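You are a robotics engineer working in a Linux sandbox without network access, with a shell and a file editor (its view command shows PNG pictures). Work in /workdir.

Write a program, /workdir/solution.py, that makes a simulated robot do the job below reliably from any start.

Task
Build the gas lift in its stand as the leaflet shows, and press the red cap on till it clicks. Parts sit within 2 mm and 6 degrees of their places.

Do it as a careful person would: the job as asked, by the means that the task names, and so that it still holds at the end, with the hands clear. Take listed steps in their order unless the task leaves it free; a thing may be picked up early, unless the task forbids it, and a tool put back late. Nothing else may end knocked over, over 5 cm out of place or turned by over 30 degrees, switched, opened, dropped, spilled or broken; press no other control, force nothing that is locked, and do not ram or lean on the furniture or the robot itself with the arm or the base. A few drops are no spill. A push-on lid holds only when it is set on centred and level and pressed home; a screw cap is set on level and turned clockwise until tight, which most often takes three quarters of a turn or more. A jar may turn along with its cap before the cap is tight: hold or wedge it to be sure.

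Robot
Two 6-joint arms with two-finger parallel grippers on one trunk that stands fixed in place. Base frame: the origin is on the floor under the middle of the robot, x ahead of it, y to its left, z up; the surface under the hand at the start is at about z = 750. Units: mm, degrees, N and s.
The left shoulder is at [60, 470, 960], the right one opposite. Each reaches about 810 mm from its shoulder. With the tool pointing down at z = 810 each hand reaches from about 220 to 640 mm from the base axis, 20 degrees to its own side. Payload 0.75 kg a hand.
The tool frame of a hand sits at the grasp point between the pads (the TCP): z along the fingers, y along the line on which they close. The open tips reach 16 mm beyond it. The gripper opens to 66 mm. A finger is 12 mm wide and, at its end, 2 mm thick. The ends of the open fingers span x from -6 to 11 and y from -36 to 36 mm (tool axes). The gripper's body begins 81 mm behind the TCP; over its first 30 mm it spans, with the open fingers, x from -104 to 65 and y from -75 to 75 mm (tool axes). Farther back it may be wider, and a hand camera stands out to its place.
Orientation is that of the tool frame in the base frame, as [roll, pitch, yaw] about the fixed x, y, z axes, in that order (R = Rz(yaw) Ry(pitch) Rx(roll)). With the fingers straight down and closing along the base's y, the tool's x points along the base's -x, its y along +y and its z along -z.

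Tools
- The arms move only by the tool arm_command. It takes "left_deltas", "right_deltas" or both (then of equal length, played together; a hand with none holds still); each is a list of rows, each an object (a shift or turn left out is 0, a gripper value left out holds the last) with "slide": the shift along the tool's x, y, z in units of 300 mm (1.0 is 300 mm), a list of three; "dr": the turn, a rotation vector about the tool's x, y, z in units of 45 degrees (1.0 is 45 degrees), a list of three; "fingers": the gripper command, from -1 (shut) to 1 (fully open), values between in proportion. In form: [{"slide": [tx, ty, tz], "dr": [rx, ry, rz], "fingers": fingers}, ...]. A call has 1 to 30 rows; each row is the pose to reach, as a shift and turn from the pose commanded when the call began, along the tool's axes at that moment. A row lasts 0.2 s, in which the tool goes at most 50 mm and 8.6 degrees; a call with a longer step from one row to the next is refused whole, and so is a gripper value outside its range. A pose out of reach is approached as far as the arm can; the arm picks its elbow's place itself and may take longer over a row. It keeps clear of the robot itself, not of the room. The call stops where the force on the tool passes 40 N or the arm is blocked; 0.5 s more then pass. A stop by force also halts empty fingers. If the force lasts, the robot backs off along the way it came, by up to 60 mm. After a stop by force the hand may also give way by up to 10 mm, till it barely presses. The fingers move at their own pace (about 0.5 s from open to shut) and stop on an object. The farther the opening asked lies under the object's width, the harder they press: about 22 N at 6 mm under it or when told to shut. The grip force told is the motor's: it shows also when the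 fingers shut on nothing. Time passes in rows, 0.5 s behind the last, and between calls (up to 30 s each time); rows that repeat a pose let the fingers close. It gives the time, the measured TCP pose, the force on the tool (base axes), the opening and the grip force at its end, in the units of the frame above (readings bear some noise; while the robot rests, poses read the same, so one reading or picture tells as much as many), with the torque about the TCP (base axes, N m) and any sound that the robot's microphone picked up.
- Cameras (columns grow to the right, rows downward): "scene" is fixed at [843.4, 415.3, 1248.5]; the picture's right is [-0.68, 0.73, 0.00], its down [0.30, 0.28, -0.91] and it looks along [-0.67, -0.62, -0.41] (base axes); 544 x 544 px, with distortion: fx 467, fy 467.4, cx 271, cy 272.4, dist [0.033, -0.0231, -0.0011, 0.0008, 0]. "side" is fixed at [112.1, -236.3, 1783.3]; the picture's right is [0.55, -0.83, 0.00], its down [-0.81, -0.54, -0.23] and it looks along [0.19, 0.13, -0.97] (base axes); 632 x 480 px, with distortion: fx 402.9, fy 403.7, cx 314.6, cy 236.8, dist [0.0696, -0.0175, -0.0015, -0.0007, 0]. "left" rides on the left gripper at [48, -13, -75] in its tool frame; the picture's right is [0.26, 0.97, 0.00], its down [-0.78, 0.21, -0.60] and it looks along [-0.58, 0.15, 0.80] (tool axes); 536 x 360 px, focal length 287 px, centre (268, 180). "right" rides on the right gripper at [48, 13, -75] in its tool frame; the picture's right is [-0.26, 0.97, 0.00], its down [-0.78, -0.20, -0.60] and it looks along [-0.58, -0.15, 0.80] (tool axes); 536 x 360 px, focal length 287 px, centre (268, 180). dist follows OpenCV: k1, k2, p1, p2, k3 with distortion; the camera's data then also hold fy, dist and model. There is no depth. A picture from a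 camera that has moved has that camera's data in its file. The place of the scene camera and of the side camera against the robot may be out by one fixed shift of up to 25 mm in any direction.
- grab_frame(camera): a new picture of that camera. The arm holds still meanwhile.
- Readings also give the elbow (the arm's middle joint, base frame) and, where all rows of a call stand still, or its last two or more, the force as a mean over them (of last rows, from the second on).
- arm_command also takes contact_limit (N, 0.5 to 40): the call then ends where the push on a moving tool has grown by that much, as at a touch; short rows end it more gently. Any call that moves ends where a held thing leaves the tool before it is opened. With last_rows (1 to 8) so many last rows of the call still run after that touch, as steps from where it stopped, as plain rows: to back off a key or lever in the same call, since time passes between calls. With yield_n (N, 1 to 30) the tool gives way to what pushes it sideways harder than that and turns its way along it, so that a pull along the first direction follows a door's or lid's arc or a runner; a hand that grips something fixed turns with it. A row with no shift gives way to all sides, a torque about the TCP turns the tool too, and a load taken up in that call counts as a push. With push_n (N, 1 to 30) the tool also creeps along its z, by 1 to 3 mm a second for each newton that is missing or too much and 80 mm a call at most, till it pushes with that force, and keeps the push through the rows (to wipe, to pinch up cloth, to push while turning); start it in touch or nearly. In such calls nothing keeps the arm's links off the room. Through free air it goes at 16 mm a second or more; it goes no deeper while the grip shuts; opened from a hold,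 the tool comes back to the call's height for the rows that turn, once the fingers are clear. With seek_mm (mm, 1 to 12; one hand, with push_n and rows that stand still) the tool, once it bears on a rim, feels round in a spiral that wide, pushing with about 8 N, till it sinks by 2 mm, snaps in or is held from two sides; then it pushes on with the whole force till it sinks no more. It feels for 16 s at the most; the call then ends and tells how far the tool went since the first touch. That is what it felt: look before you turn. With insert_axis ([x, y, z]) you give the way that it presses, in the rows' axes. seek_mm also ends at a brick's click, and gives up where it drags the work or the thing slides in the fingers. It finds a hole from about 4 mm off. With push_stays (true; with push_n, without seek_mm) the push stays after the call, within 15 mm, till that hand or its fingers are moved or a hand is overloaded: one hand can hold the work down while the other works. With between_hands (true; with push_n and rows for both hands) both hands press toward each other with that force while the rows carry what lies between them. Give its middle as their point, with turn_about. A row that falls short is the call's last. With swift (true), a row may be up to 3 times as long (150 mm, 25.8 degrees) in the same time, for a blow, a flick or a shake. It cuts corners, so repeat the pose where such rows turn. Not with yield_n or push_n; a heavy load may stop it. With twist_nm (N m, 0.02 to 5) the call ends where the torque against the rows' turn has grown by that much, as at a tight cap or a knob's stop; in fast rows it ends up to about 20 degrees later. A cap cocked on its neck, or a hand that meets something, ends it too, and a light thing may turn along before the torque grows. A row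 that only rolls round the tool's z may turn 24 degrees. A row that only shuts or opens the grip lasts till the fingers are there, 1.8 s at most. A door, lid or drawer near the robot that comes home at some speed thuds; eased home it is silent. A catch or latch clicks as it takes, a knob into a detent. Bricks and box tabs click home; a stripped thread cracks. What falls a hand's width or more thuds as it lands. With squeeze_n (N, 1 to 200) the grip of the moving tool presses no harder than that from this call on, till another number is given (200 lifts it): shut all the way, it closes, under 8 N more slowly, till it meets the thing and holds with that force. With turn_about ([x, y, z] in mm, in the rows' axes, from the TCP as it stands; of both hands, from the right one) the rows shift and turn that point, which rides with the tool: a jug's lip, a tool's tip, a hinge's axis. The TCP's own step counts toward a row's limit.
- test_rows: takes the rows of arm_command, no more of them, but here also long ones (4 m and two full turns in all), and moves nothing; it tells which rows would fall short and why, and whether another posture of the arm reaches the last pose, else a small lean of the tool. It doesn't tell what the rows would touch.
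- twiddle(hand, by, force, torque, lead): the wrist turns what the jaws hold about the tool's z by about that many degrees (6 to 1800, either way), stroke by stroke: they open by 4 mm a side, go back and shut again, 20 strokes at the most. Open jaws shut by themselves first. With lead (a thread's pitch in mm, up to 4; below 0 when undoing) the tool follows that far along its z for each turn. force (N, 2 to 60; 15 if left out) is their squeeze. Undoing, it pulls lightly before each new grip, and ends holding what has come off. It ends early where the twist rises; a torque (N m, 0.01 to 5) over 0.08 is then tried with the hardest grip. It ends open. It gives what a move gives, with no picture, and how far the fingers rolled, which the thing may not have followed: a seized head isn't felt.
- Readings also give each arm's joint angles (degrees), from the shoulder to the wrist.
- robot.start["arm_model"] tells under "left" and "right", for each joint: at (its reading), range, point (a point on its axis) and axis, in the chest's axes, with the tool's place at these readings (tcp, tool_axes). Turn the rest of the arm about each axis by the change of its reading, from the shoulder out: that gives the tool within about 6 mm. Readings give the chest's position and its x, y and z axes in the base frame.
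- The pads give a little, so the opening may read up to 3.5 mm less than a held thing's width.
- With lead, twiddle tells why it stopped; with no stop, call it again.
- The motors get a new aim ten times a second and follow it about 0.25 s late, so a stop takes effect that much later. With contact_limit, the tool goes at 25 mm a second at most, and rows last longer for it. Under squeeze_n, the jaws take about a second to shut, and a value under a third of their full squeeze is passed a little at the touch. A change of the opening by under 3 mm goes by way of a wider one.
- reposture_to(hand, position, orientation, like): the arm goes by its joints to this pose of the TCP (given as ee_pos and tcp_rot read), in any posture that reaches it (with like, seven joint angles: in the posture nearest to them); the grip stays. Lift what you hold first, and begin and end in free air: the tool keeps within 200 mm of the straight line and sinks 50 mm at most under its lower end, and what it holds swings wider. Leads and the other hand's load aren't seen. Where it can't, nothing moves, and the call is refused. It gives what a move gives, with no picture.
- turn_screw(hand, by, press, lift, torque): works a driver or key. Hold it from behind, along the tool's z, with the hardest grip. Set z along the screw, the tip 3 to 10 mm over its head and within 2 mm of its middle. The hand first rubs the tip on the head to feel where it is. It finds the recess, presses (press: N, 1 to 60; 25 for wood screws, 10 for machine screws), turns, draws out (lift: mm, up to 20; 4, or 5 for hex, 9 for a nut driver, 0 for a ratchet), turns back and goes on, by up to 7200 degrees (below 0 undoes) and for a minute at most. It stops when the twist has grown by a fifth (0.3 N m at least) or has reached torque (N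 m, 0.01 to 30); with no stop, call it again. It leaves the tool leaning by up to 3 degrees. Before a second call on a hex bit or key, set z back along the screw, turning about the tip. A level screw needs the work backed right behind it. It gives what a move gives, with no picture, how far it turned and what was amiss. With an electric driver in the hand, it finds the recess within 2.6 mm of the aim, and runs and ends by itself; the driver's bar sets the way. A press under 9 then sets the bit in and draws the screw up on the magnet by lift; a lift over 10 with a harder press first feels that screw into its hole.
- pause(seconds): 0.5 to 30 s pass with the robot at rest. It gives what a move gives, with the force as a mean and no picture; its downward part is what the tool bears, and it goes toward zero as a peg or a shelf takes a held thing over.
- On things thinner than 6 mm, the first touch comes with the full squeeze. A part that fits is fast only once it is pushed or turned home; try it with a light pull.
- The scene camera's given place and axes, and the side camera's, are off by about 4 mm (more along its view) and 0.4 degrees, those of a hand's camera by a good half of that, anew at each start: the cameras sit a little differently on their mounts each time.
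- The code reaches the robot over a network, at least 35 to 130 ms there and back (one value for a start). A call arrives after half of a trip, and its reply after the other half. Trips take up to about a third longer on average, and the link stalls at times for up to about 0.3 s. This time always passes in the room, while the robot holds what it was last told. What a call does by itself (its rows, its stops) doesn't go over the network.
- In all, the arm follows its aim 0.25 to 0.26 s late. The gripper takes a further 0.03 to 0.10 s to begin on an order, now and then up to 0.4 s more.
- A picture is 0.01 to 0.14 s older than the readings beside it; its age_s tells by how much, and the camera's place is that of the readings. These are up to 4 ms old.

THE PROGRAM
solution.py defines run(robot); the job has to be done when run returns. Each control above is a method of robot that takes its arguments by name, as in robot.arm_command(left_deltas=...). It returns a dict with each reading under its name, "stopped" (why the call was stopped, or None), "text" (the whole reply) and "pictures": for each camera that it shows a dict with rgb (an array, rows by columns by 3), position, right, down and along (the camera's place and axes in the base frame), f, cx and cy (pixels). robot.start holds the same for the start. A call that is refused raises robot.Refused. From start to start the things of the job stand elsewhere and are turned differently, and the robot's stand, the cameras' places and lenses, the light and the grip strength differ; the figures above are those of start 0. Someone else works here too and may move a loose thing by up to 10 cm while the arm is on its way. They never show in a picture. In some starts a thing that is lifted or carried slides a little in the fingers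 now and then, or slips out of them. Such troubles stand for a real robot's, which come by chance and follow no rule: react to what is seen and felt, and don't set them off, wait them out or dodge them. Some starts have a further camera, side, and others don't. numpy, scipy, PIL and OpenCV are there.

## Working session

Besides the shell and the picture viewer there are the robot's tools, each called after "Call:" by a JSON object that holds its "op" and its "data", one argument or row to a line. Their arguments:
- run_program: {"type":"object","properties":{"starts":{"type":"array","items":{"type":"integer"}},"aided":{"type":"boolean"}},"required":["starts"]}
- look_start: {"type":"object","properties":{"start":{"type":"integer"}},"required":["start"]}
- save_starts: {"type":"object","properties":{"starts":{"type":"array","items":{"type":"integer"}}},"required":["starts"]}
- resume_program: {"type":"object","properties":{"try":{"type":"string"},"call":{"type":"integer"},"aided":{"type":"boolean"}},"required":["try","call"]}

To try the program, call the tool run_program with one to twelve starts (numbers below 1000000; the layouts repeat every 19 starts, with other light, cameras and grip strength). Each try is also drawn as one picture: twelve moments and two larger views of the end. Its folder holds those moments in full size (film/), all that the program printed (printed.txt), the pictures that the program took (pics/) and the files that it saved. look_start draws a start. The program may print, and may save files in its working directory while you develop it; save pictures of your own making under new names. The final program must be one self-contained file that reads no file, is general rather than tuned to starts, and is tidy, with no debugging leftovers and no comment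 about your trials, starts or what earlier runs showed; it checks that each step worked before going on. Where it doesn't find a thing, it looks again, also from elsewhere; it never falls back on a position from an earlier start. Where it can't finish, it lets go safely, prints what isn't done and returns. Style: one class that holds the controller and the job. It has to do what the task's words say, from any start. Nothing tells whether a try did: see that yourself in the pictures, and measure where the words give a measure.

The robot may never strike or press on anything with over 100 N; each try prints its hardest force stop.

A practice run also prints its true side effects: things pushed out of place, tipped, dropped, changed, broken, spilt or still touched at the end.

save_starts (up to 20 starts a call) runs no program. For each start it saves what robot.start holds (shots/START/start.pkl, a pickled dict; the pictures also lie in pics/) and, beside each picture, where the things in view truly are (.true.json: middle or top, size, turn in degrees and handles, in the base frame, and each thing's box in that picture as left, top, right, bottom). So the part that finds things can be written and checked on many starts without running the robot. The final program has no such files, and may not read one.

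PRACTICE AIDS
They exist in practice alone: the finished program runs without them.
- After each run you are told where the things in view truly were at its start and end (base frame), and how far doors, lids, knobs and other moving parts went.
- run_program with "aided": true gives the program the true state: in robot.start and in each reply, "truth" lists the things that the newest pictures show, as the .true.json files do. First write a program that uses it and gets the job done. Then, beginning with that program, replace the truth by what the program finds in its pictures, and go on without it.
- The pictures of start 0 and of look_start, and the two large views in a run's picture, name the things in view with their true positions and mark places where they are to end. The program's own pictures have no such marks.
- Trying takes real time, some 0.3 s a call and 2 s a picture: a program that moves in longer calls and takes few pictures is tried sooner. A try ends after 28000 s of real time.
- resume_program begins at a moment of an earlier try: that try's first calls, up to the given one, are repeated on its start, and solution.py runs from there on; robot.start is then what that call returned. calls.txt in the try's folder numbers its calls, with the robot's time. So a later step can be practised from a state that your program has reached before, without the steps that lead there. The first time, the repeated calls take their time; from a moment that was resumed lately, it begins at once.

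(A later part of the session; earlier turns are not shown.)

Call:
{"op": "run_program", "data": {
  "starts": [13],
  "aided": true
}}

```text
start 13: the program ran to its end; ended at 139 s after 55 calls; force stops 0; side effects: none; picture: runs/011_start13/film.png
truly, at the start (base frame, mm): gas lift stand middle [363.0, -4.0, 771.0], turned 174.0 degrees; gas cylinder middle [376.0, -137.0, 851.0], turned -89.0 degrees; rubber buffer middle [251.0, -17.0, 758.0], turned 134.0 degrees; bearing washer middle [292.0, -193.0, 771.0], turned -89.0 degrees; ball cage middle [293.0, -258.0, 772.0], turned -89.0 degrees; bearing washer middle [294.0, -323.0, 771.0], turned -89.0 degrees; outer tube middle [393.0, -192.0, 825.0], turned 178.0 degrees; retaining cap middle [408.0, -259.0, 771.0], turned -7.0 degrees; gas lift parts board middle [337.0, -228.0, 766.0], turned -89.0 degrees; screw middle [536.0, 174.0, 821.0], turned -90.0 degrees; gas lift leaflet middle [670.0, -60.0, 963.0], turned -90.0 degrees; flat screwdriver middle [718.0, -292.0, 764.0], turned 6.0 degrees; tension knob middle [664.0, -489.0, 846.0], turned to 720.0 degrees (shut 0.0, open 2160.0); chair seat middle [728.0, -18.0, 790.0], turned -90.0 degrees; rocking housing middle [719.0, -485.0, 809.0], turned to -0.0 degrees (shut 0.0, open 12.0)
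truly, at the end (base frame, mm): gas lift stand middle [363.0, -4.0, 771.0], turned 174.0 degrees; gas cylinder middle [376.0, -137.0, 851.0], turned -89.0 degrees; rubber buffer middle [251.0, -17.0, 758.0], turned 134.0 degrees; bearing washer middle [292.0, -193.0, 771.0], turned -89.0 degrees; ball cage middle [293.0, -258.0, 772.0], turned -89.0 degrees; bearing washer middle [294.0, -323.0, 771.0], turned -89.0 degrees; outer tube middle [393.0, -192.0, 825.0], turned 178.0 degrees; retaining cap middle [408.0, -259.0, 771.0], turned -7.0 degrees; gas lift parts board middle [337.0, -228.0, 766.0], turned -89.0 degrees; flat screwdriver middle [718.0, -292.0, 764.0], turned 6.0 degrees; gas lift leaflet middle [670.0, -60.0, 963.0], turned -90.0 degrees; rocking housing middle [719.0, -485.0, 809.0], turned to -0.0 degrees (shut 0.0, open 12.0); chair seat middle [728.0, -18.0, 790.0], turned -90.0 degrees; cross-head screwdriver middle [566.0, 350.0, 764.0], turned -95.0 degrees
truly, parts that move: tension knob turns from 0 (shut) to 2160 (open) degrees: 720 at the start, 720 to 720 on the way, 720 at the end; rocking housing turns from 0 (shut) to 12 (open) degrees: -0 at the start, -0 to -0 on the way, -0 at the end
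.pick(p); h=p.hand; status(g,h,'lifted')
  File "solution.py", line 1119, in pick
    self.travel(hand, self.reach(hand, at(50 * way) @ part.pose @ grasp)[0], opening)
    ~~~~~~~~~~~^^^^^^^^^^^^^^^^^^^^^^^^^^^^^^^^^^^^^^^^^^^^^^^^^^^^^^^^^^^^^^^^^^^^^^
  File "solution.py", line 475, in travel
    stops, path = self.route(hand, self.joints[hand], goal, opening), []
                  ~~~~~~~~~~^^^^^^^^^^^^^^^^^^^^^^^^^^^^^^^^^^^^^^^^
  File "solution.py", line 561, in route
    raise Trouble(f"there is no free way for the {hand} arm")
<run_path>.Trouble: there is no free way for the right arm
```

```bash
cd /workdir; cut -c1-260 $(ls -d runs/* | tail -1)/out.txt
```

```text
#46 p19 search tube [ 393. -203.  762.] [(0.59, 0), (0.18, 90)]
#46 p19 search cap [ 407. -271.  762.] [(0.5, 0), (0.21, 90), (0.44, 1)]
#46 p19 search buffer [255. -25. 749.] [(0.58, 0), (0.2, 90), (0.53, 1)]
#55 p22 search cap [ 408. -271.  763.] [(0.62, 0), (0.33, 90), (0.56, 0)]
#55 p22 choose_grasp === gas cylinder right [0.2 0. ] 
Traceback (most recent call last):
  File "solution.py", line 1181, in run
    try: main(rec)
         ~~~~^^^^^
  File "solution.py", line 1215, in main
    rest=g.pick(p); h=p.hand; status(g,h,'lifted')
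  File "solution.py", line 1119, in pick
    self.travel(hand, self.reach(hand, at(50 * way) @ part.pose @ grasp)[0], opening)
    ~~~~~~~~~~~^^^^^^^^^^^^^^^^^^^^^^^^^^^^^^^^^^^^^^^^^^^^^^^^^^^^^^^^^^^^^^^^^^^^^^
  File "solution.py", line 475, in travel
    stops, path = self.route(hand, self.joints[hand], goal, opening), []
                  ~~~~~~~~~~^^^^^^^^^^^^^^^^^^^^^^^^^^^^^^^^^^^^^^^^
  File "solution.py", line 561, in route
    raise Trouble(f"there is no free way for the {hand} arm")
<run_path>.Trouble: there is no free way for the right arm
```

```bash
cd /workdir && wc -l src/*.py dev/*.py && cat src/a_head.py
```

```text
   341 src/a_head.py
   251 src/b_motion.py
   224 src/c_vision.py
   185 src/d_parts.py
    76 src/e_plan.py
    71 src/f_job.py
     7 dev/an1.py
    41 dev/an2.py
     9 dev/an3.py
    34 dev/cal_test.py
     5 dev/e10.py
    24 dev/e11.py
    14 dev/e12.py
    24 dev/e13.py
    34 dev/exp2.py
    38 dev/exp3.py
    44 dev/exp4.py
    42 dev/geo1.py
    23 dev/geo2.py
    63 dev/geo3.py
    35 dev/harness.py
    82 dev/kin.py
    55 dev/off.py
    99 dev/sfm.py
    12 dev/show.py
    27 dev/spy.py
     9 dev/t1.py
    11 dev/t2.py
    10 dev/t_cal.py
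    21 dev/t_find.py
    21 dev/t_plan.py
  1932 total
"""Build the gas lift in its stand and press the red cap on.

The arms' readings are off by degrees, so each arm is calibrated on the spot: its hand camera
follows the edges of the stand and of the parts board, and a Kalman filter learns the arm's
errors from them. Parts are found by matching their outlines to the pictures, on the table and
again in the fingers. A planner picks hand and grasp, and sets a part down on the way where it
has to be turned upright or passed to the other hand. Units: mm, degrees, N.
"""
import itertools
from types import SimpleNamespace

import cv2
import numpy as np
from scipy.spatial.transform import Rotation

inv, norm = np.linalg.inv, np.linalg.norm

# The robot.
HANDS = ("left", "right")
SIDE = {"left": 1.0, "right": -1.0}
UPPER_ARM, ELBOW_BEND, FOREARM, HAND_LENGTH = 305.85, 11.227, 300.0, 199.7
JOINT_MIN = np.array([-110.0, -60.0, 31.0, -120.0, 18.0, -165.0])
JOINT_MAX = np.array([110.0, 64.0, 160.0, 120.0, 118.0, 165.0])
JOINT_RESERVE = np.array([9.0, 4.0, 8.0, 20.0, 6.0, 10.0])  # beyond the planned range, for corrections
PARKED = np.array([0.0, -15.0, 90.0, 0.0, 95.0, 0.0])
FRICTION = np.array([0.2, 0.6, 0.45, 0.15, 0.15, 0.35])  # degrees a joint trails its command
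SAG = np.array([0.0, 0.135, 0.15, 0.4, 0.4, 0.0])  # degrees a joint gives per N m
OPEN, FINGER_ROOM = 66.0, 13.0
COMFORT = np.array([10.0, 10.0, 25.0, 40.0, 20.0, 20.0])
FINGERTIP = np.array([3.2, 0.0, 16.2])  # midway between the tips, in the tool frame
# Sections of a finger from its tip back: z, x from, x to, inner and outer y beyond the opening.
FINGER = np.array([[16.26, -1.65, 8.09, 0.0, 2.06], [-44.0, -23.43, 20.16, 6.05, 28.57],
                   [-58.0, -29.0, 32.0, 7.0, 36.0], [-72.0, -30.0, 24.0, 7.0, 40.0]])

# The filter's state: per arm the errors below (with their spread), then the landmarks' places.
ARM_SPREAD = np.concatenate([
    [1.5, 1.5, 1.5, 3.0, 3.0, 3.0], [0.25] * 12, [0.0, 0.06, 0.1, 0.3, 0.3, 0.0],
    [6.0, 6.0, 8.0, 0.8, 0.8, 0.1], [1.0] * 5,
    [0.5, 0.5, 0.5, 0.1, 0.1, 0.1], [2.0, 2.0, 3.0, 0.25, 0.25, 0.25]])
ZERO, SINE, COSINE, FLEX = slice(0, 6), slice(6, 12), slice(12, 18), slice(18, 24)
FOOT, LENGTHS, LOCAL, MOUNT = slice(24, 30), slice(30, 35), slice(35, 41), slice(41, 47)
STATE = {"left": np.arange(47), "right": np.arange(47, 94),
         "board": np.arange(94, 97), "stand": np.arange(97, 100)}

# The things. Round ones are stacks of (radius, bottom, top); bores are (radius, height, facing).
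TABLE, PLATE = 750.0, 762.0
LANDMARKS = {"board": ("wood", (80.0, 135.0)), "stand": ("blue", (65.0, 65.0))}
BOSS_RADIUS, BOSS_BORE, BOSS_HEIGHT = 25.0, 14.35, 30.0
SOCKET = (40.0, 90.0)
PEGS = ((-45.0, 35.0), (-45.0, -30.0), (-45.0, -95.0))
PEG_SEAT = 770.0
BOARD_POSTS = ([(*SOCKET, 22.0, 20.0), (40.0, 0.0, 14.0, 11.0), (40.0, -90.0, 4.0, 10.0),
                (-45.0, 100.0, 6.0, 11.0)] + [(*peg, 8.0, 8.0) for peg in PEGS]
               + [(*peg, 4.0, 16.0) for peg in PEGS])  # x, y, radius, height
SHAPES = {
    "cylinder": dict(colour=None, mass=0.3, hold=(98, 10), bores=[],
                     steps=[(14, 0, 110), (6, 110, 149), (4, 149, 177)]),
    "buffer": dict(colour="orange", mass=0, hold=(10, 6), steps=[(13, 0, 16)],
                   bores=[(6.35, 16, 1), (6.35, 0, -1)]),
    "washer": dict(colour="steel", mass=0, hold=(1, 4.5), steps=[(13, 0, 2)],
                   bores=[(4.45, 2, 1), (4.45, 0, -1)]),
    "cage": dict(colour="steel", mass=0, hold=(2.5, 5.5), steps=[(13, 0, 5)],
                 bores=[(4.45, 5, 1), (4.45, 0, -1)]),
    "tube": dict(colour="dark", mass=0.2, hold=(106, 10), steps=[(25, 0, 126)],
                 bores=[(4.8, 126, 1), (18, 0, -1)]),
    "cap": dict(colour="red", mass=0, hold=(11, 6), steps=[(11, 0, 17)], bores=[(4.5, 0, -1)]),
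}
ROD_TIP = 179.0
DROP = dict(cylinder=0, buffer=0, washer=10, cage=10, tube=0, cap=0)
STEEPEST = dict(cylinder=40, buffer=50, washer=50, cage=50, tube=30, cap=30)
# The leaflet's steps: name, shape and the height of the part's underside over the stand's plate.
LEAFLET = (("gas cylinder", "cylinder", 0.0), ("rubber buffer", "buffer", 110.0),
           ("lower washer", "washer", 149.0), ("ball cage", "cage", 151.0),
           ("upper washer", "washer", 156.0), ("outer tube", "tube", 38.0),
           ("red cap", "cap", 164.0))


def shift(x=0.0, y=0.0, z=0.0):
    """A translation as a 4 x 4 pose; like all pose helpers it also works on arrays."""
    offset = np.stack(np.broadcast_arrays(x, y, z), -1)
    pose = np.broadcast_to(np.eye(4), offset.shape[:-1] + (4, 4)).copy()
    pose[..., :3, 3] = offset
    return pose


def at(point):
    return shift(*np.moveaxis(np.asarray(point, float), -1, 0))


def turn(axis, degrees):
    angle = np.radians(degrees)
    i, j = {"x": (1, 2), "y": (2, 0), "z": (0, 1)}[axis]
    pose = np.broadcast_to(np.eye(4), np.shape(angle) + (4, 4)).copy()
    pose[..., i, i] = pose[..., j, j] = np.cos(angle)
    pose[..., j, i], pose[..., i, j] = np.sin(angle), -np.sin(angle)
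    return pose


def nudge(step):
    """The pose of a shift and a rotation vector, given as six numbers."""
    pose = at(step[..., :3])
    pose[..., :3, :3] = Rotation.from_rotvec(step[..., 3:], degrees=True).as_matrix()
    return pose


def rotation_vector(pose):
    return Rotation.from_matrix(pose[..., :3, :3]).as_rotvec(degrees=True)


def carried(pose, points):
    """Points (rows) of a frame, expressed in that frame's parent."""
    return points @ np.swapaxes(pose[..., :3, :3], -1, -2) + pose[..., None, :3, 3]


def tilt_of(pose):
    return np.degrees(np.arccos(np.clip(pose[..., 2, 2], -1, 1)))


def grid(*ranges):
    """Every combination of the values, as one flat array per range."""
    return [axis.ravel() for axis in np.meshgrid(*ranges, indexing="ij")]


def arm_frames(hand, joints, lengths=np.zeros(5), foot=np.eye(4)):
    """Poses of shoulder, elbow, wrist and tool."""
    q, extra = np.moveaxis(joints, -1, 0), np.moveaxis(lengths, -1, 0)
    shoulder = shift(60, 470 * SIDE[hand], 960) @ foot @ turn("z", q[0])
    elbow = (shoulder @ turn("y", q[1] + ELBOW_BEND) @ shift(z=UPPER_ARM + extra[0])
             @ turn("y", q[2] - ELBOW_BEND - 90))
    wrist = elbow @ shift(FOREARM + extra[1]) @ turn("x", q[3])
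    tool = (wrist @ turn("y", q[4] + 90) @ turn("z", q[5])
            @ shift(extra[2], extra[3], HAND_LENGTH + extra[4]))
    return shoulder, elbow, wrist, tool


def gravity_torques(hand, joints, load=0.0):
    """Rough torque (N m) that the links and a held load (kg) put on each joint."""
    shoulder, elbow, wrist, tool = arm_frames(hand, joints)
    masses = ((elbow, 1.0), (wrist, 0.95), (tool, 0.36 + load))
    torques = np.zeros(np.shape(joints))
    for joint, frame, axis, first in ((1, shoulder, 1, 0), (2, elbow, 1, 1), (3, wrist, 0, 2),
                                      (4, wrist, 1, 2)):
        lever = sum(kg * (body[..., :2, 3] - frame[..., :2, 3]) for body, kg in masses[first:])
        torques[..., joint] = 0.00981 * (lever[..., 0] * frame[..., 1, axis]
                                         - lever[..., 1] * frame[..., 0, axis])
    return torques


def joint_errors(hand, joints, errors, load=0.0):
    angle = np.radians(joints)
    return (errors[..., ZERO] + errors[..., SINE] * np.sin(angle) + errors[..., COSINE]
            * np.cos(angle) + errors[..., FLEX] * gravity_torques(hand, joints, load))


def true_frames(hand, joints, errors, load=0.0):
    """Where the links truly are at these readings, given the arm's errors."""
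    true_joints = joints + joint_errors(hand, joints, errors, load)
    *links, tool = arm_frames(hand, true_joints, errors[..., LENGTHS], nudge(errors[..., FOOT]))
    return (*links, tool @ nudge(errors[..., LOCAL]))


def solve_joints(hand, tool, errors, load=0.0):
    """The readings at which the tool truly has this pose, and whether the arm can take them."""
    extra = errors[LENGTHS]
    upper, fore = UPPER_ARM + extra[0], FOREARM + extra[1]
    wrist = (inv(shift(60, 470 * SIDE[hand], 960) @ nudge(errors[FOOT])) @ tool
             @ inv(at(extra[2:] + (0, 0, HAND_LENGTH)) @ nudge(errors[LOCAL])))
    x, y, z = np.moveaxis(wrist[..., :3, 3], -1, 0)
    span = np.clip(norm(wrist[..., :3, 3], axis=-1), 20, upper + fore - 0.01)
    heading, rise = np.degrees(np.arctan2(y, x)), np.degrees(np.arctan2(z, np.hypot(x, y)))
    lean = 90 - ELBOW_BEND - rise - np.degrees(
        np.arccos((upper ** 2 + span ** 2 - fore ** 2) / (2 * upper * span)))
    dip = np.degrees(np.arccos((fore ** 2 + span ** 2 - upper ** 2) / (2 * fore * span))) - rise
    rest = turn("y", -dip) @ turn("z", -heading) @ wrist @ turn("y", -90)
    true_joints = np.stack([
        heading, lean, dip + 90 - lean,
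        np.degrees(np.arctan2(rest[..., 1, 0], -rest[..., 2, 0])),
        np.degrees(np.arccos(np.clip(rest[..., 0, 0], -1, 1))),
        np.degrees(np.arctan2(rest[..., 0, 1], rest[..., 0, 2]))], -1)
    joints = true_joints - joint_errors(hand, true_joints - errors[ZERO], errors, load)
    return joints, np.all((joints > JOINT_MIN) & (joints < JOINT_MAX), -1)


def joint_line(hand, start, end, millimetres, degrees):
    """Postures on a line up to end, so close that the tool's steps stay within the limits."""
    for count in itertools.count(2):
        path = np.linspace(start, end, count)
        tools = arm_frames(hand, path)[3]
        steps = inv(tools[:-1]) @ tools[1:]
        if (norm(steps[:, :3, 3], axis=1).max() < millimetres and np.abs(path[1] - start).max() < 14
                and norm(rotation_vector(steps), axis=1).max() < degrees):
            return list(path[1:])


def camera_mount(hand, errors):
    """Pose of a hand's camera (x right, y down, z along) in its tool frame."""
    right = np.array([0.2562 * SIDE[hand], 0.9666, 0.0])
    along = np.array([-0.5767, 0.15286 * SIDE[hand], 0.80253])
    mount = shift(48.0, -12.7 * SIDE[hand], -75.0)
    mount[:3, :3] = np.column_stack([right, np.cross(along, right), along])
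    return mount @ nudge(errors[..., MOUNT])


def box(pose, half_sizes, name="room"):
    return SimpleNamespace(inverse=inv(pose), half=np.array(half_sizes, float), name=name)


def drum(pose, radius, bottom, top, name):
    return box(pose @ shift(z=(bottom + top) / 2), (radius, (top - bottom) / 2), name)


def distance_to(solids, points):
    """Distance from each point to the nearest box or drum; negative inside."""
    flat = points.reshape(-1, 3).T
    nearest = np.full(flat.shape[1], np.inf)
    for solid in solids:
        local = solid.inverse[:3, :3] @ flat + solid.inverse[:3, 3:]
        if len(solid.half) == 2:
            local = np.stack([np.sqrt(local[0] ** 2 + local[1] ** 2), local[2]])
        beyond = np.abs(local) - solid.half[:, None]
        outside = np.sqrt((np.maximum(beyond, 0) ** 2).sum(0))
        nearest = np.minimum(nearest, outside + np.minimum(beyond.max(0), 0))
    return nearest.reshape(points.shape[:-1])


def finger_corners(sections, opening, side):
    return np.array([(x, side * (opening / 2 + y), z)
                     for z, *rest in sections for x in rest[:2] for y in rest[2:]])


def hand_balls(hand, opening):
    """Balls (x, y, z, radius) that fill out the fingers, the gripper, its camera and the wrist."""
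    balls = [(x, y, -96, 21) for x in (-12, 12) for y in (-58, -29, 0, 29, 58)]
    balls += [(55, -13 * SIDE[hand], -84, 16), (-60, 0, -135, 28), (-90, 0, -122, 28),
              (0, 0, -135, 40), (0, 0, -170, 40)]
    for z in (15, 8, 0, -10, -22, -36, -52, -68):
        back, front, inner, outer = (np.interp(-z, -FINGER[:, 0], row) for row in FINGER.T[1:])
        radius = (outer - inner) / 2
        balls += [(x, side * (opening / 2 + inner + radius), z, radius) for side in (-1, 1)
                  for x in np.linspace(back + 0.7 * radius, front - 0.7 * radius, 3)]
    return np.array(balls)


def part_balls(shape):
    """Balls that fill out a part: along its axis where it is long, round its ends elsewhere."""
    balls = []
    for radius, bottom, top in shape["steps"]:
        balls += [(0, 0, z, radius) for z in np.arange(bottom + radius, top - radius, 12)]
        balls += [((radius - 1) * np.cos(angle), (radius - 1) * np.sin(angle), z, 1)
                  for angle in np.arange(8) * np.pi / 4 for z in {bottom + 1, top - 1}]
    return np.array(balls)


def colour_masks(rgb):
    red, green, blue = cv2.split(cv2.GaussianBlur(rgb, (0, 0), 1.0) + 4)
    high, low = np.maximum.reduce([red, green, blue]), np.minimum.reduce([red, green, blue])
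    warmth = (green - blue) / np.maximum(red - blue, 1)
    vivid = (red > 40) & (blue < 0.6 * red) & (green < 0.7 * red)
    burnt_out = (red > 245) & (blue < 0.85 * red)
    return {"blue": (blue > 1.2 * red + 8) & (green > red + 5),
            "wood": (red > 1.12 * blue + 12) & (red > 70) & (warmth > 0.45) & (warmth < 1.2) & ~vivid,
            "red": (vivid | burnt_out) & (warmth < 0.17) & (warmth > -0.25),
            "orange": (vivid & (warmth < 0.55) | burnt_out) & (warmth > 0.17),
            "dark": (high < 200) & (high - low < 0.25 * high + 12),
            "steel": (high > 60) & (high - low < 0.3 * high)}


def directed_edges(rgb):
    """For eight directions, thin edges marked 0 to 100 by how far they stand out of the grain."""
    x, y = np.meshgrid(np.arange(-7.0, 8), np.arange(-7.0, 8))
    slopes, ridges = [], []
    for cos, sin in turn("z", np.arange(8) * 22.5)[:, :2, 0]:
        across, along = cos * x + sin * y, cos * y - sin * x
        kernel = across * np.exp(-across ** 2 / 1.8 - along ** 2 / 16)
        slope = norm(cv2.filter2D(rgb, -1, kernel / np.abs(kernel).sum()), axis=2)
        beside = [cv2.warpAffine(slope, np.array([[1, 0, way * cos], [0, 1, way * sin]]), slope.shape[::-1])
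                  for way in (-1, 1)]
        slopes.append(slope)
        ridges.append(slope >= np.maximum(*beside))
    slopes = np.array(slopes)
    grain = np.exp(cv2.blur(np.log(slopes.mean(0) + 0.1), (81, 81)))
    grain = np.minimum(grain, 1.3 * np.median(slopes[:, :120:3, ::3].mean(0)) + 0.1)
    clear = np.clip((slopes / grain - 2) / 2.5, 0, 1) * ridges * (slopes > 0.7 * slopes.max(0))
    return (100 * clear).astype(np.uint8)


def round_outline(shape, eye, count):
    """Edge points of a round thing seen from eye (in its frame), with tangents and weights."""
    flat = np.maximum(np.hypot(eye[..., 0], eye[..., 1]), 1e-3)[..., None]
    bearing, height = np.arctan2(eye[..., 1], eye[..., 0])[..., None], eye[..., 2:]
    points, tangents, weights = [], [], []

    def add(radius, angle, z, upright, weight):
        angle, z, weight = np.broadcast_arrays(bearing + angle, z, weight)
        cos, sin = np.cos(angle), np.sin(angle)
        points.append(np.stack([radius * cos, radius * sin, z], -1))
        tangents.append(np.stack([0 * z, 0 * z, 0 * z + 1] if upright else [-sin, cos, 0 * z], -1))
        weights.append(weight.astype(float))

    around = (np.arange(count) + 0.5) * 2 * np.pi / count
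    for index, (radius, bottom, top) in enumerate(shape["steps"]):
        front = flat * np.cos(around) > radius
        if index == 0:
            add(radius, around, bottom, False, front | (height < bottom))
            add(radius, around, top, False, front | (height > top))
        marks = int(count * (top - bottom) / (6.3 * shape["steps"][0][0]))
        levels = bottom + (np.arange(marks) + 0.5) * (top - bottom) / max(marks, 1)
        for side in (-1, 1):
            add(radius, side * np.arccos(np.minimum(radius / flat, 1)), levels, True, flat > radius)
    for radius, z, facing in shape["bores"]:
        add(radius, around[::2], z, False, facing * (height - z) > 0.2 * flat)
    return np.concatenate(points, -2), np.concatenate(tangents, -2), np.concatenate(weights, -1)


def plate_outline(half, with_boss):
    """Points round a plate's top face, their tangents and their side (1 to 4; 0 on the boss)."""
    rows = []
    for quarter in range(4):
        outward, along = turn("z", 90 * quarter)[:3, :2].T
        reach, length = half[quarter % 2], half[1 - quarter % 2]
        rows += [(*(reach * outward + mark * along), *along, quarter + 1)
                 for mark in np.arange(4 - length, length - 3, 4.0)]
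    for radius, angle in zip(*grid((BOSS_RADIUS, BOSS_BORE) * with_boss, np.arange(0, 360, 12))):
        outward, along = turn("z", angle)[:3, :2].T
        rows.append((*(radius * outward + (0, 0, BOSS_HEIGHT)), *along, 0))
    rows = np.array(rows)
    return rows[:, :3], rows[:, 3:6], rows[:, 6]


def finger_outline(opening):
    """Silhouette points of the open fingers in the tool frame, with tangents."""
    points, tangents = [], []
    for side in (-1, 1):
        corner = finger_corners(FINGER[:2], opening, side)
        for start, end, count in ((4, 0, 24), (0, 2, 6), (3, 7, 24)):
            along = corner[end] - corner[start]
            points.append(corner[start] + np.linspace(0.15, 0.85, count)[:, None] * along)
            tangents.append(np.tile(side * along / norm(along), (count, 1)))
    return np.concatenate(points), np.concatenate(tangents)
```

```bash
cd /workdir && cat src/b_motion.py
```

```text
class Trouble(Exception):
    """A step that didn't work."""


class GasLiftBuilder:
    """The controller and the job."""

    def __init__(self, robot):
        self.robot = robot
        self.random = np.random.default_rng(0)
        self.covariance = np.diag(np.concatenate([ARM_SPREAD, ARM_SPREAD, [30, 30, 8] * 2]) ** 2)
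        self.state = np.zeros(len(self.covariance))
        self.found, self.doubted, self.mounted, self.adrift = set(), set(), set(), set(HANDS)
        self.views = []
        self.parts = [SimpleNamespace(name=name, kind=kind, seat=seat, shape=SHAPES[kind],
                                      radius=SHAPES[kind]["steps"][0][0],
                                      height=SHAPES[kind]["steps"][-1][2],
                                      pose=None, last_seen=None, hand=None, grip=None, fitted=False)
                      for name, kind, seat in LEAFLET]
        self.bench = None
        self.reply, self.joints = None, {}
        self.read(robot.start)
        self.command, self.wanted, self.faded_at = (dict(self.joints) for _ in range(3))
        self.lean, self.trim = ({hand: np.zeros(6) for hand in HANDS} for _ in range(2))

    # ---------------------------------------------------------------- readings and motion

    def read(self, reply):
        self.reply = reply
        for hand in HANDS:
            roll, pitch, yaw = reply[hand + "_tcp_rot"]
            tool = at(reply[hand + "_ee_pos"]) @ turn("z", yaw) @ turn("y", pitch) @ turn("x", roll)
            self.joints[hand] = solve_joints(hand, tool, 0 * ARM_SPREAD)[0]

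    def opening(self, hand):
        return self.reply[hand + "_gripper_width"]

    def held(self, hand):
        return next((part for part in self.parts if part.hand == hand), None)

    def load(self, hand):
        return self.held(hand).shape["mass"] if self.held(hand) else 0.0

    def tool(self, hand):
        """Where the tool truly is."""
        return true_frames(hand, self.joints[hand], self.errors(hand), self.load(hand))[3]

    def reach(self, hand, tool):
        return solve_joints(hand, tool, self.errors(hand), self.load(hand))

    def drive(self, hand, commands, opening=None, **options):
        """Send joint commands as rows; gives the reason if the robot stopped on the way."""
        path = [self.command[hand]]
        for command in commands:
            path += joint_line(hand, path[-1], command, 48, 8.5)
        grip = {} if opening is None else {"fingers": 2 * min(opening, OPEN) / OPEN - 1}
        for first in range(1, len(path), 30):
            piece = np.array(path[first:first + 30])
            steps = inv(arm_frames(hand, self.command[hand])[3]) @ arm_frames(hand, piece)[3]
            rows = [{"slide": (step[:3, 3] / 300).tolist(),
                     "dr": (rotation_vector(step) / 45).tolist(), **grip} for step in steps]
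            self.read(self.robot.arm_command(**{hand + "_deltas": rows}, **options))
            self.command[hand] = piece[-1]
            if self.reply["stopped"] or "push_n" in options:
                self.command[hand] = self.wanted[hand] = self.joints[hand]
                self.adrift.add(hand)
                break
        part = self.held(hand)
        if part and self.opening(hand) < 6:
            part.last_seen, part.pose, part.hand = self.tool(hand)[:3, 3], None, None
            raise Trouble(f"the {part.name} slipped out of the fingers")
        return self.reply["stopped"]

    def stay(self, hand, opening=None, rows=3, **options):
        return self.drive(hand, [self.command[hand]] * rows, opening, **options)

    def anchor_command(self, hand):
        """In free air, make the robot's commanded pose the one that rows are reckoned from."""
        tool = arm_frames(hand, self.command[hand])[3]
        angles = Rotation.from_matrix(tool[:3, :3]).as_euler("xyz", degrees=True)
        try:
            self.read(self.robot.reposture_to(hand=hand, position=tool[:3, 3].tolist(),
                                              orientation=angles.tolist(),
                                              like=list(self.reply[hand + "_joint angles"])))
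            self.adrift.discard(hand)
        except self.robot.Refused:
            pass

    def follow(self, hand, path, opening=None, **options):
        """Take the joints along a path, with commands that allow for their sag and friction."""
        commands = []
        for joints in [*path, path[-1]]:
            self.lean[hand] = np.clip(self.lean[hand] + (joints - self.wanted[hand]) / 0.15, -1, 1)
            self.wanted[hand] = joints
            commands.append(joints + self.trim[hand] + FRICTION * self.lean[hand]
                            - SAG * gravity_torques(hand, joints, self.load(hand)))
        return self.drive(hand, commands, opening, **options)

    def tool_line(self, hand, start, end, pace):
        """Joint angles that take the tool straight from one pose to another."""
        step = np.concatenate([(end - start)[:3, 3], rotation_vector(end @ inv(start))])
        shares = np.linspace(0, 1, int(norm(step) / pace) + 2)[1:, None]
        centre = at(start[:3, 3])
        path, _ = self.reach(hand, centre @ nudge(shares * step) @ inv(centre) @ start)
        if np.any((path < JOINT_MIN - JOINT_RESERVE) | (path > JOINT_MAX + JOINT_RESERVE)):
            raise Trouble(f"the {hand} arm can't reach far enough")
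        return list(path)

    def aim(self, hand):
        """Where the tool was last meant to be."""
        return true_frames(hand, self.wanted[hand], self.errors(hand), self.load(hand))[3]

    def steer(self, hand, tool, pace=10, opening=None, **options):
        return self.follow(hand, self.tool_line(hand, self.aim(hand), tool, pace), opening, **options)

    def settle(self, hand, tool, tolerance, opening=None):
        """Come down to a pose in free air, again and again from one side till the tool is there."""
        above = at(12 * self.way_out(tool)) @ tool
        for gain in (0.9, 0.6, 0.5, 0.4, 0.4, 0):
            down = np.array(self.tool_line(hand, above, tool, 3))
            swing = np.where(down[0] - down[-1] > -0.1, 0.4, -0.4) * (np.abs(down[0] - down[-1]) < 0.4)
            down += np.linspace(1, 0, len(down))[:, None] * swing
            there = self.tool_line(hand, self.aim(hand), above, 15)
            if self.follow(hand, [*there, down[0], *down], opening):
                raise Trouble(f"the {hand} hand met something: {self.reply['stopped']}")
            miss = self.wanted[hand] - self.joints[hand]
            if norm((self.tool(hand) - tool)[:3, 3] * (1, 1, 0.6)) < tolerance:
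                break
            self.trim[hand] = np.clip(self.trim[hand] + gain * miss, -2, 2)

    def travel(self, hand, goal, opening=None):
        """Go through free air to these joint angles."""
        stops, path = self.route(hand, self.joints[hand], goal, opening), []
        for start, end in zip(stops, stops[1:]):
            leg = joint_line(hand, start, end, *((25, 6) if self.held(hand) else (40, 8)))
            path += [(start + leg[0]) / 2, *leg[:-1], ([start, *leg][-2] + 2 * end) / 3, end]
        self.trim[hand] = np.zeros(6)
        if self.follow(hand, path, opening):
            raise Trouble(f"the {hand} arm was stopped on its way: {self.reply['stopped']}")
        if hand in self.adrift or np.abs(self.joints[hand] - goal).max() > 3:
            self.anchor_command(hand)

    def park(self, hand):
        if np.abs(self.joints[hand] - PARKED).max() > 5:
            self.travel(hand, PARKED)

    # ---------------------------------------------------------------- the room and ways through it

    def pose_of(self, part):
        return self.tool(part.hand) @ part.grip if part.hand else part.pose

    def solids(self, held=False, without=()):
        """Boxes and drums for everything that is, or may be, in the way."""
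        solids = [box(shift(400, 0, TABLE - 50), (900, 900, 50), "table"),
                  box(shift(0, 0, TABLE), (172, 900, 82), "platform"), drum(shift(0, 0, 0), 60, 0, 2000, "room")]
        solids += [drum(shift(60, 470 * side), 90, 0, 990, "room") for side in (-1, 1)]
        if "board" in self.found:
            board = self.landmark("board")
            solids.append(box(board @ shift(z=-6), (*LANDMARKS["board"][1], 6), "board"))
            solids += [drum(board @ shift(x, y), radius, 0, top, "post")
                       for x, y, radius, top in BOARD_POSTS]
        if self.bench is not None:  # behind the parts: the seat, the leaflet on it, the mechanism
            solids += [box(self.bench @ shift(416, 220, 0), (300, 260, 70)),
                       box(self.bench @ shift(205, 175, 70) @ turn("y", 30) @ shift(100, 0, 155), (100, 240, 160)),
                       box(self.bench @ shift(570, -300, 0), (300, 300, 500))]
        elif not held:
            solids.append(box(shift(860, 0, TABLE), (300, 900, 360)))
        if "stand" in self.found:
            stand = self.landmark("stand")
            solids += [box(stand @ shift(z=-6), (*LANDMARKS["stand"][1], 6), "stand"),
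                       drum(stand, BOSS_RADIUS, 0, BOSS_HEIGHT, "boss")]
        for part in self.parts:
            if part.pose is not None and (held or not part.hand):
                solids += [drum(self.pose_of(part), *step, part.name) for step in part.shape["steps"]]
        if not held and (self.doubted or any(part.pose is None and part.height > 100 for part in self.parts)):
            solids.append(box(shift(0, 0, 0), (2000, 2000, TABLE + 200)))
        return [solid for solid in solids if solid.name not in without]

    def clearance(self, hand, joints, solids, opening=OPEN, part=None, grip=None):
        """Least distance of forearm, hand and a held part from the solids, for each posture."""
        _, elbow, wrist, tool = true_frames(hand, joints, self.errors(hand))
        balls = hand_balls(hand, opening)
        shares = np.linspace(0, 1, 6)[:, None]
        centres = [carried(tool, balls[:, :3]),
                   elbow[..., None, :3, 3] * shares + wrist[..., None, :3, 3] * (1 - shares)]
        radii = [balls[:, 3], np.full(6, 40)]
        if part:
            balls = part_balls(part.shape)
            centres.append(carried(tool @ grip, balls[:, :3]))
            radii.append(balls[:, 3])
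        return (distance_to(solids, np.concatenate(centres, -2)) - np.concatenate(radii)).min(-1)

    def route(self, hand, start, goal, opening):
        """Postures from start to goal between which the arm can swing without a touch."""
        solids, part = self.solids(), self.held(hand)
        burden = (opening or self.opening(hand), part, part and part.grip)
        ends = np.array([start, goal])
        room = self.clearance(hand, ends, solids, *burden)
        tools = true_frames(hand, ends, self.errors(hand))[3]

        def is_free(one, other):
            path = np.linspace(one, other, int(np.abs(other - one) @ (0.7, 0.7, 0.5, 0.25, 0.25, 0.1)) + 2)
            places = true_frames(hand, path, self.errors(hand))[3][:, None, :3, 3]
            needed = (room - 1.5 + 0.15 * norm(places - tools[:, :3, 3], axis=-1)).min(1)
            return np.all(self.clearance(hand, path, solids, *burden) > np.minimum(needed, 25))

        if is_free(start, goal):
            return [start, goal]
        for attempt in range(150):
            spread = min(3.0 * attempt, 90)
            offsets = self.random.uniform((-spread, -spread, 20), (spread / 2, spread, 60 + 2.5 * spread), (2, 3))
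            vias, valid = self.reach(hand, at(offsets) @ tools)
            vias[~valid] = ends[~valid] - self.random.uniform(0, 30, (1, 1)) * (0, 1, 0, 0, 0, 0)
            stops = [start, *vias, goal]
            if attempt % 3 == 2:
                stops.insert(2, np.where((1, 0, 0, 1, 1, 1), vias.mean(0), PARKED))
            if all(is_free(*leg) for leg in zip(stops, stops[1:])):
                return stops
        raise Trouble(f"there is no free way for the {hand} arm")

    def viewpoints(self, hand, target, distance):
        """Postures in free air from which the hand's camera sees a point from about that far."""
        heading, tilt, roll, far = self.random.uniform(
            (-180, 0, -180, 0.85 * distance), (180, 60, 180, 1.25 * distance), (1500, 4)).T
        tools = turn("z", heading) @ turn("y", 180 - tilt) @ turn("z", roll)
        mount = camera_mount(hand, self.errors(hand))
        sight = (tools @ mount)[:, :3, :3] @ (0, -0.15, 0.99)
        eyes = target - far[:, None] * sight
        tools[:, :3, 3] = eyes - tools[:, :3, :3] @ mount[:3, 3]
        joints, valid = self.reach(hand, tools)
        valid &= (sight[:, 2] < -0.55) & (joints[:, 4] > 25) & (np.abs(joints[:, 3]) < 70)
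        joints, eyes = joints[valid], eyes[valid]
        rays = target + np.linspace(35 / distance, 1, 20)[:, None, None] * (eyes - target)
        good = ((self.clearance(hand, joints, self.solids()) > 30)
                & (distance_to(self.solids(held=True), rays).min(0) > 5))
        return joints[good], eyes[good]

    def look_at(self, hand, target, distance, side=(0, 0, 0)):
        """Picture a point from a posture unlike the hand's last ones, if possible from one side."""
        joints, eyes = self.viewpoints(hand, np.array(target, float), distance)
        if not len(joints):
            return None
        earlier = [view.joints for view in self.views if view.hand == hand][-8:] + [self.joints[hand]]
        apart = norm((joints[:, None] - earlier) * (2, 2, 2, 1, 1, 0.7), axis=-1)
        facing = (eyes - target) @ side / norm(eyes - target, axis=1)
        merit = np.minimum(apart.min(1), 80) - 0.3 * apart[:, -1] + 400 * facing
        self.park(HANDS[hand == "left"])
        self.travel(hand, joints[merit.argmax()], None if self.held(hand) else OPEN)
        return self.look(hand)
```

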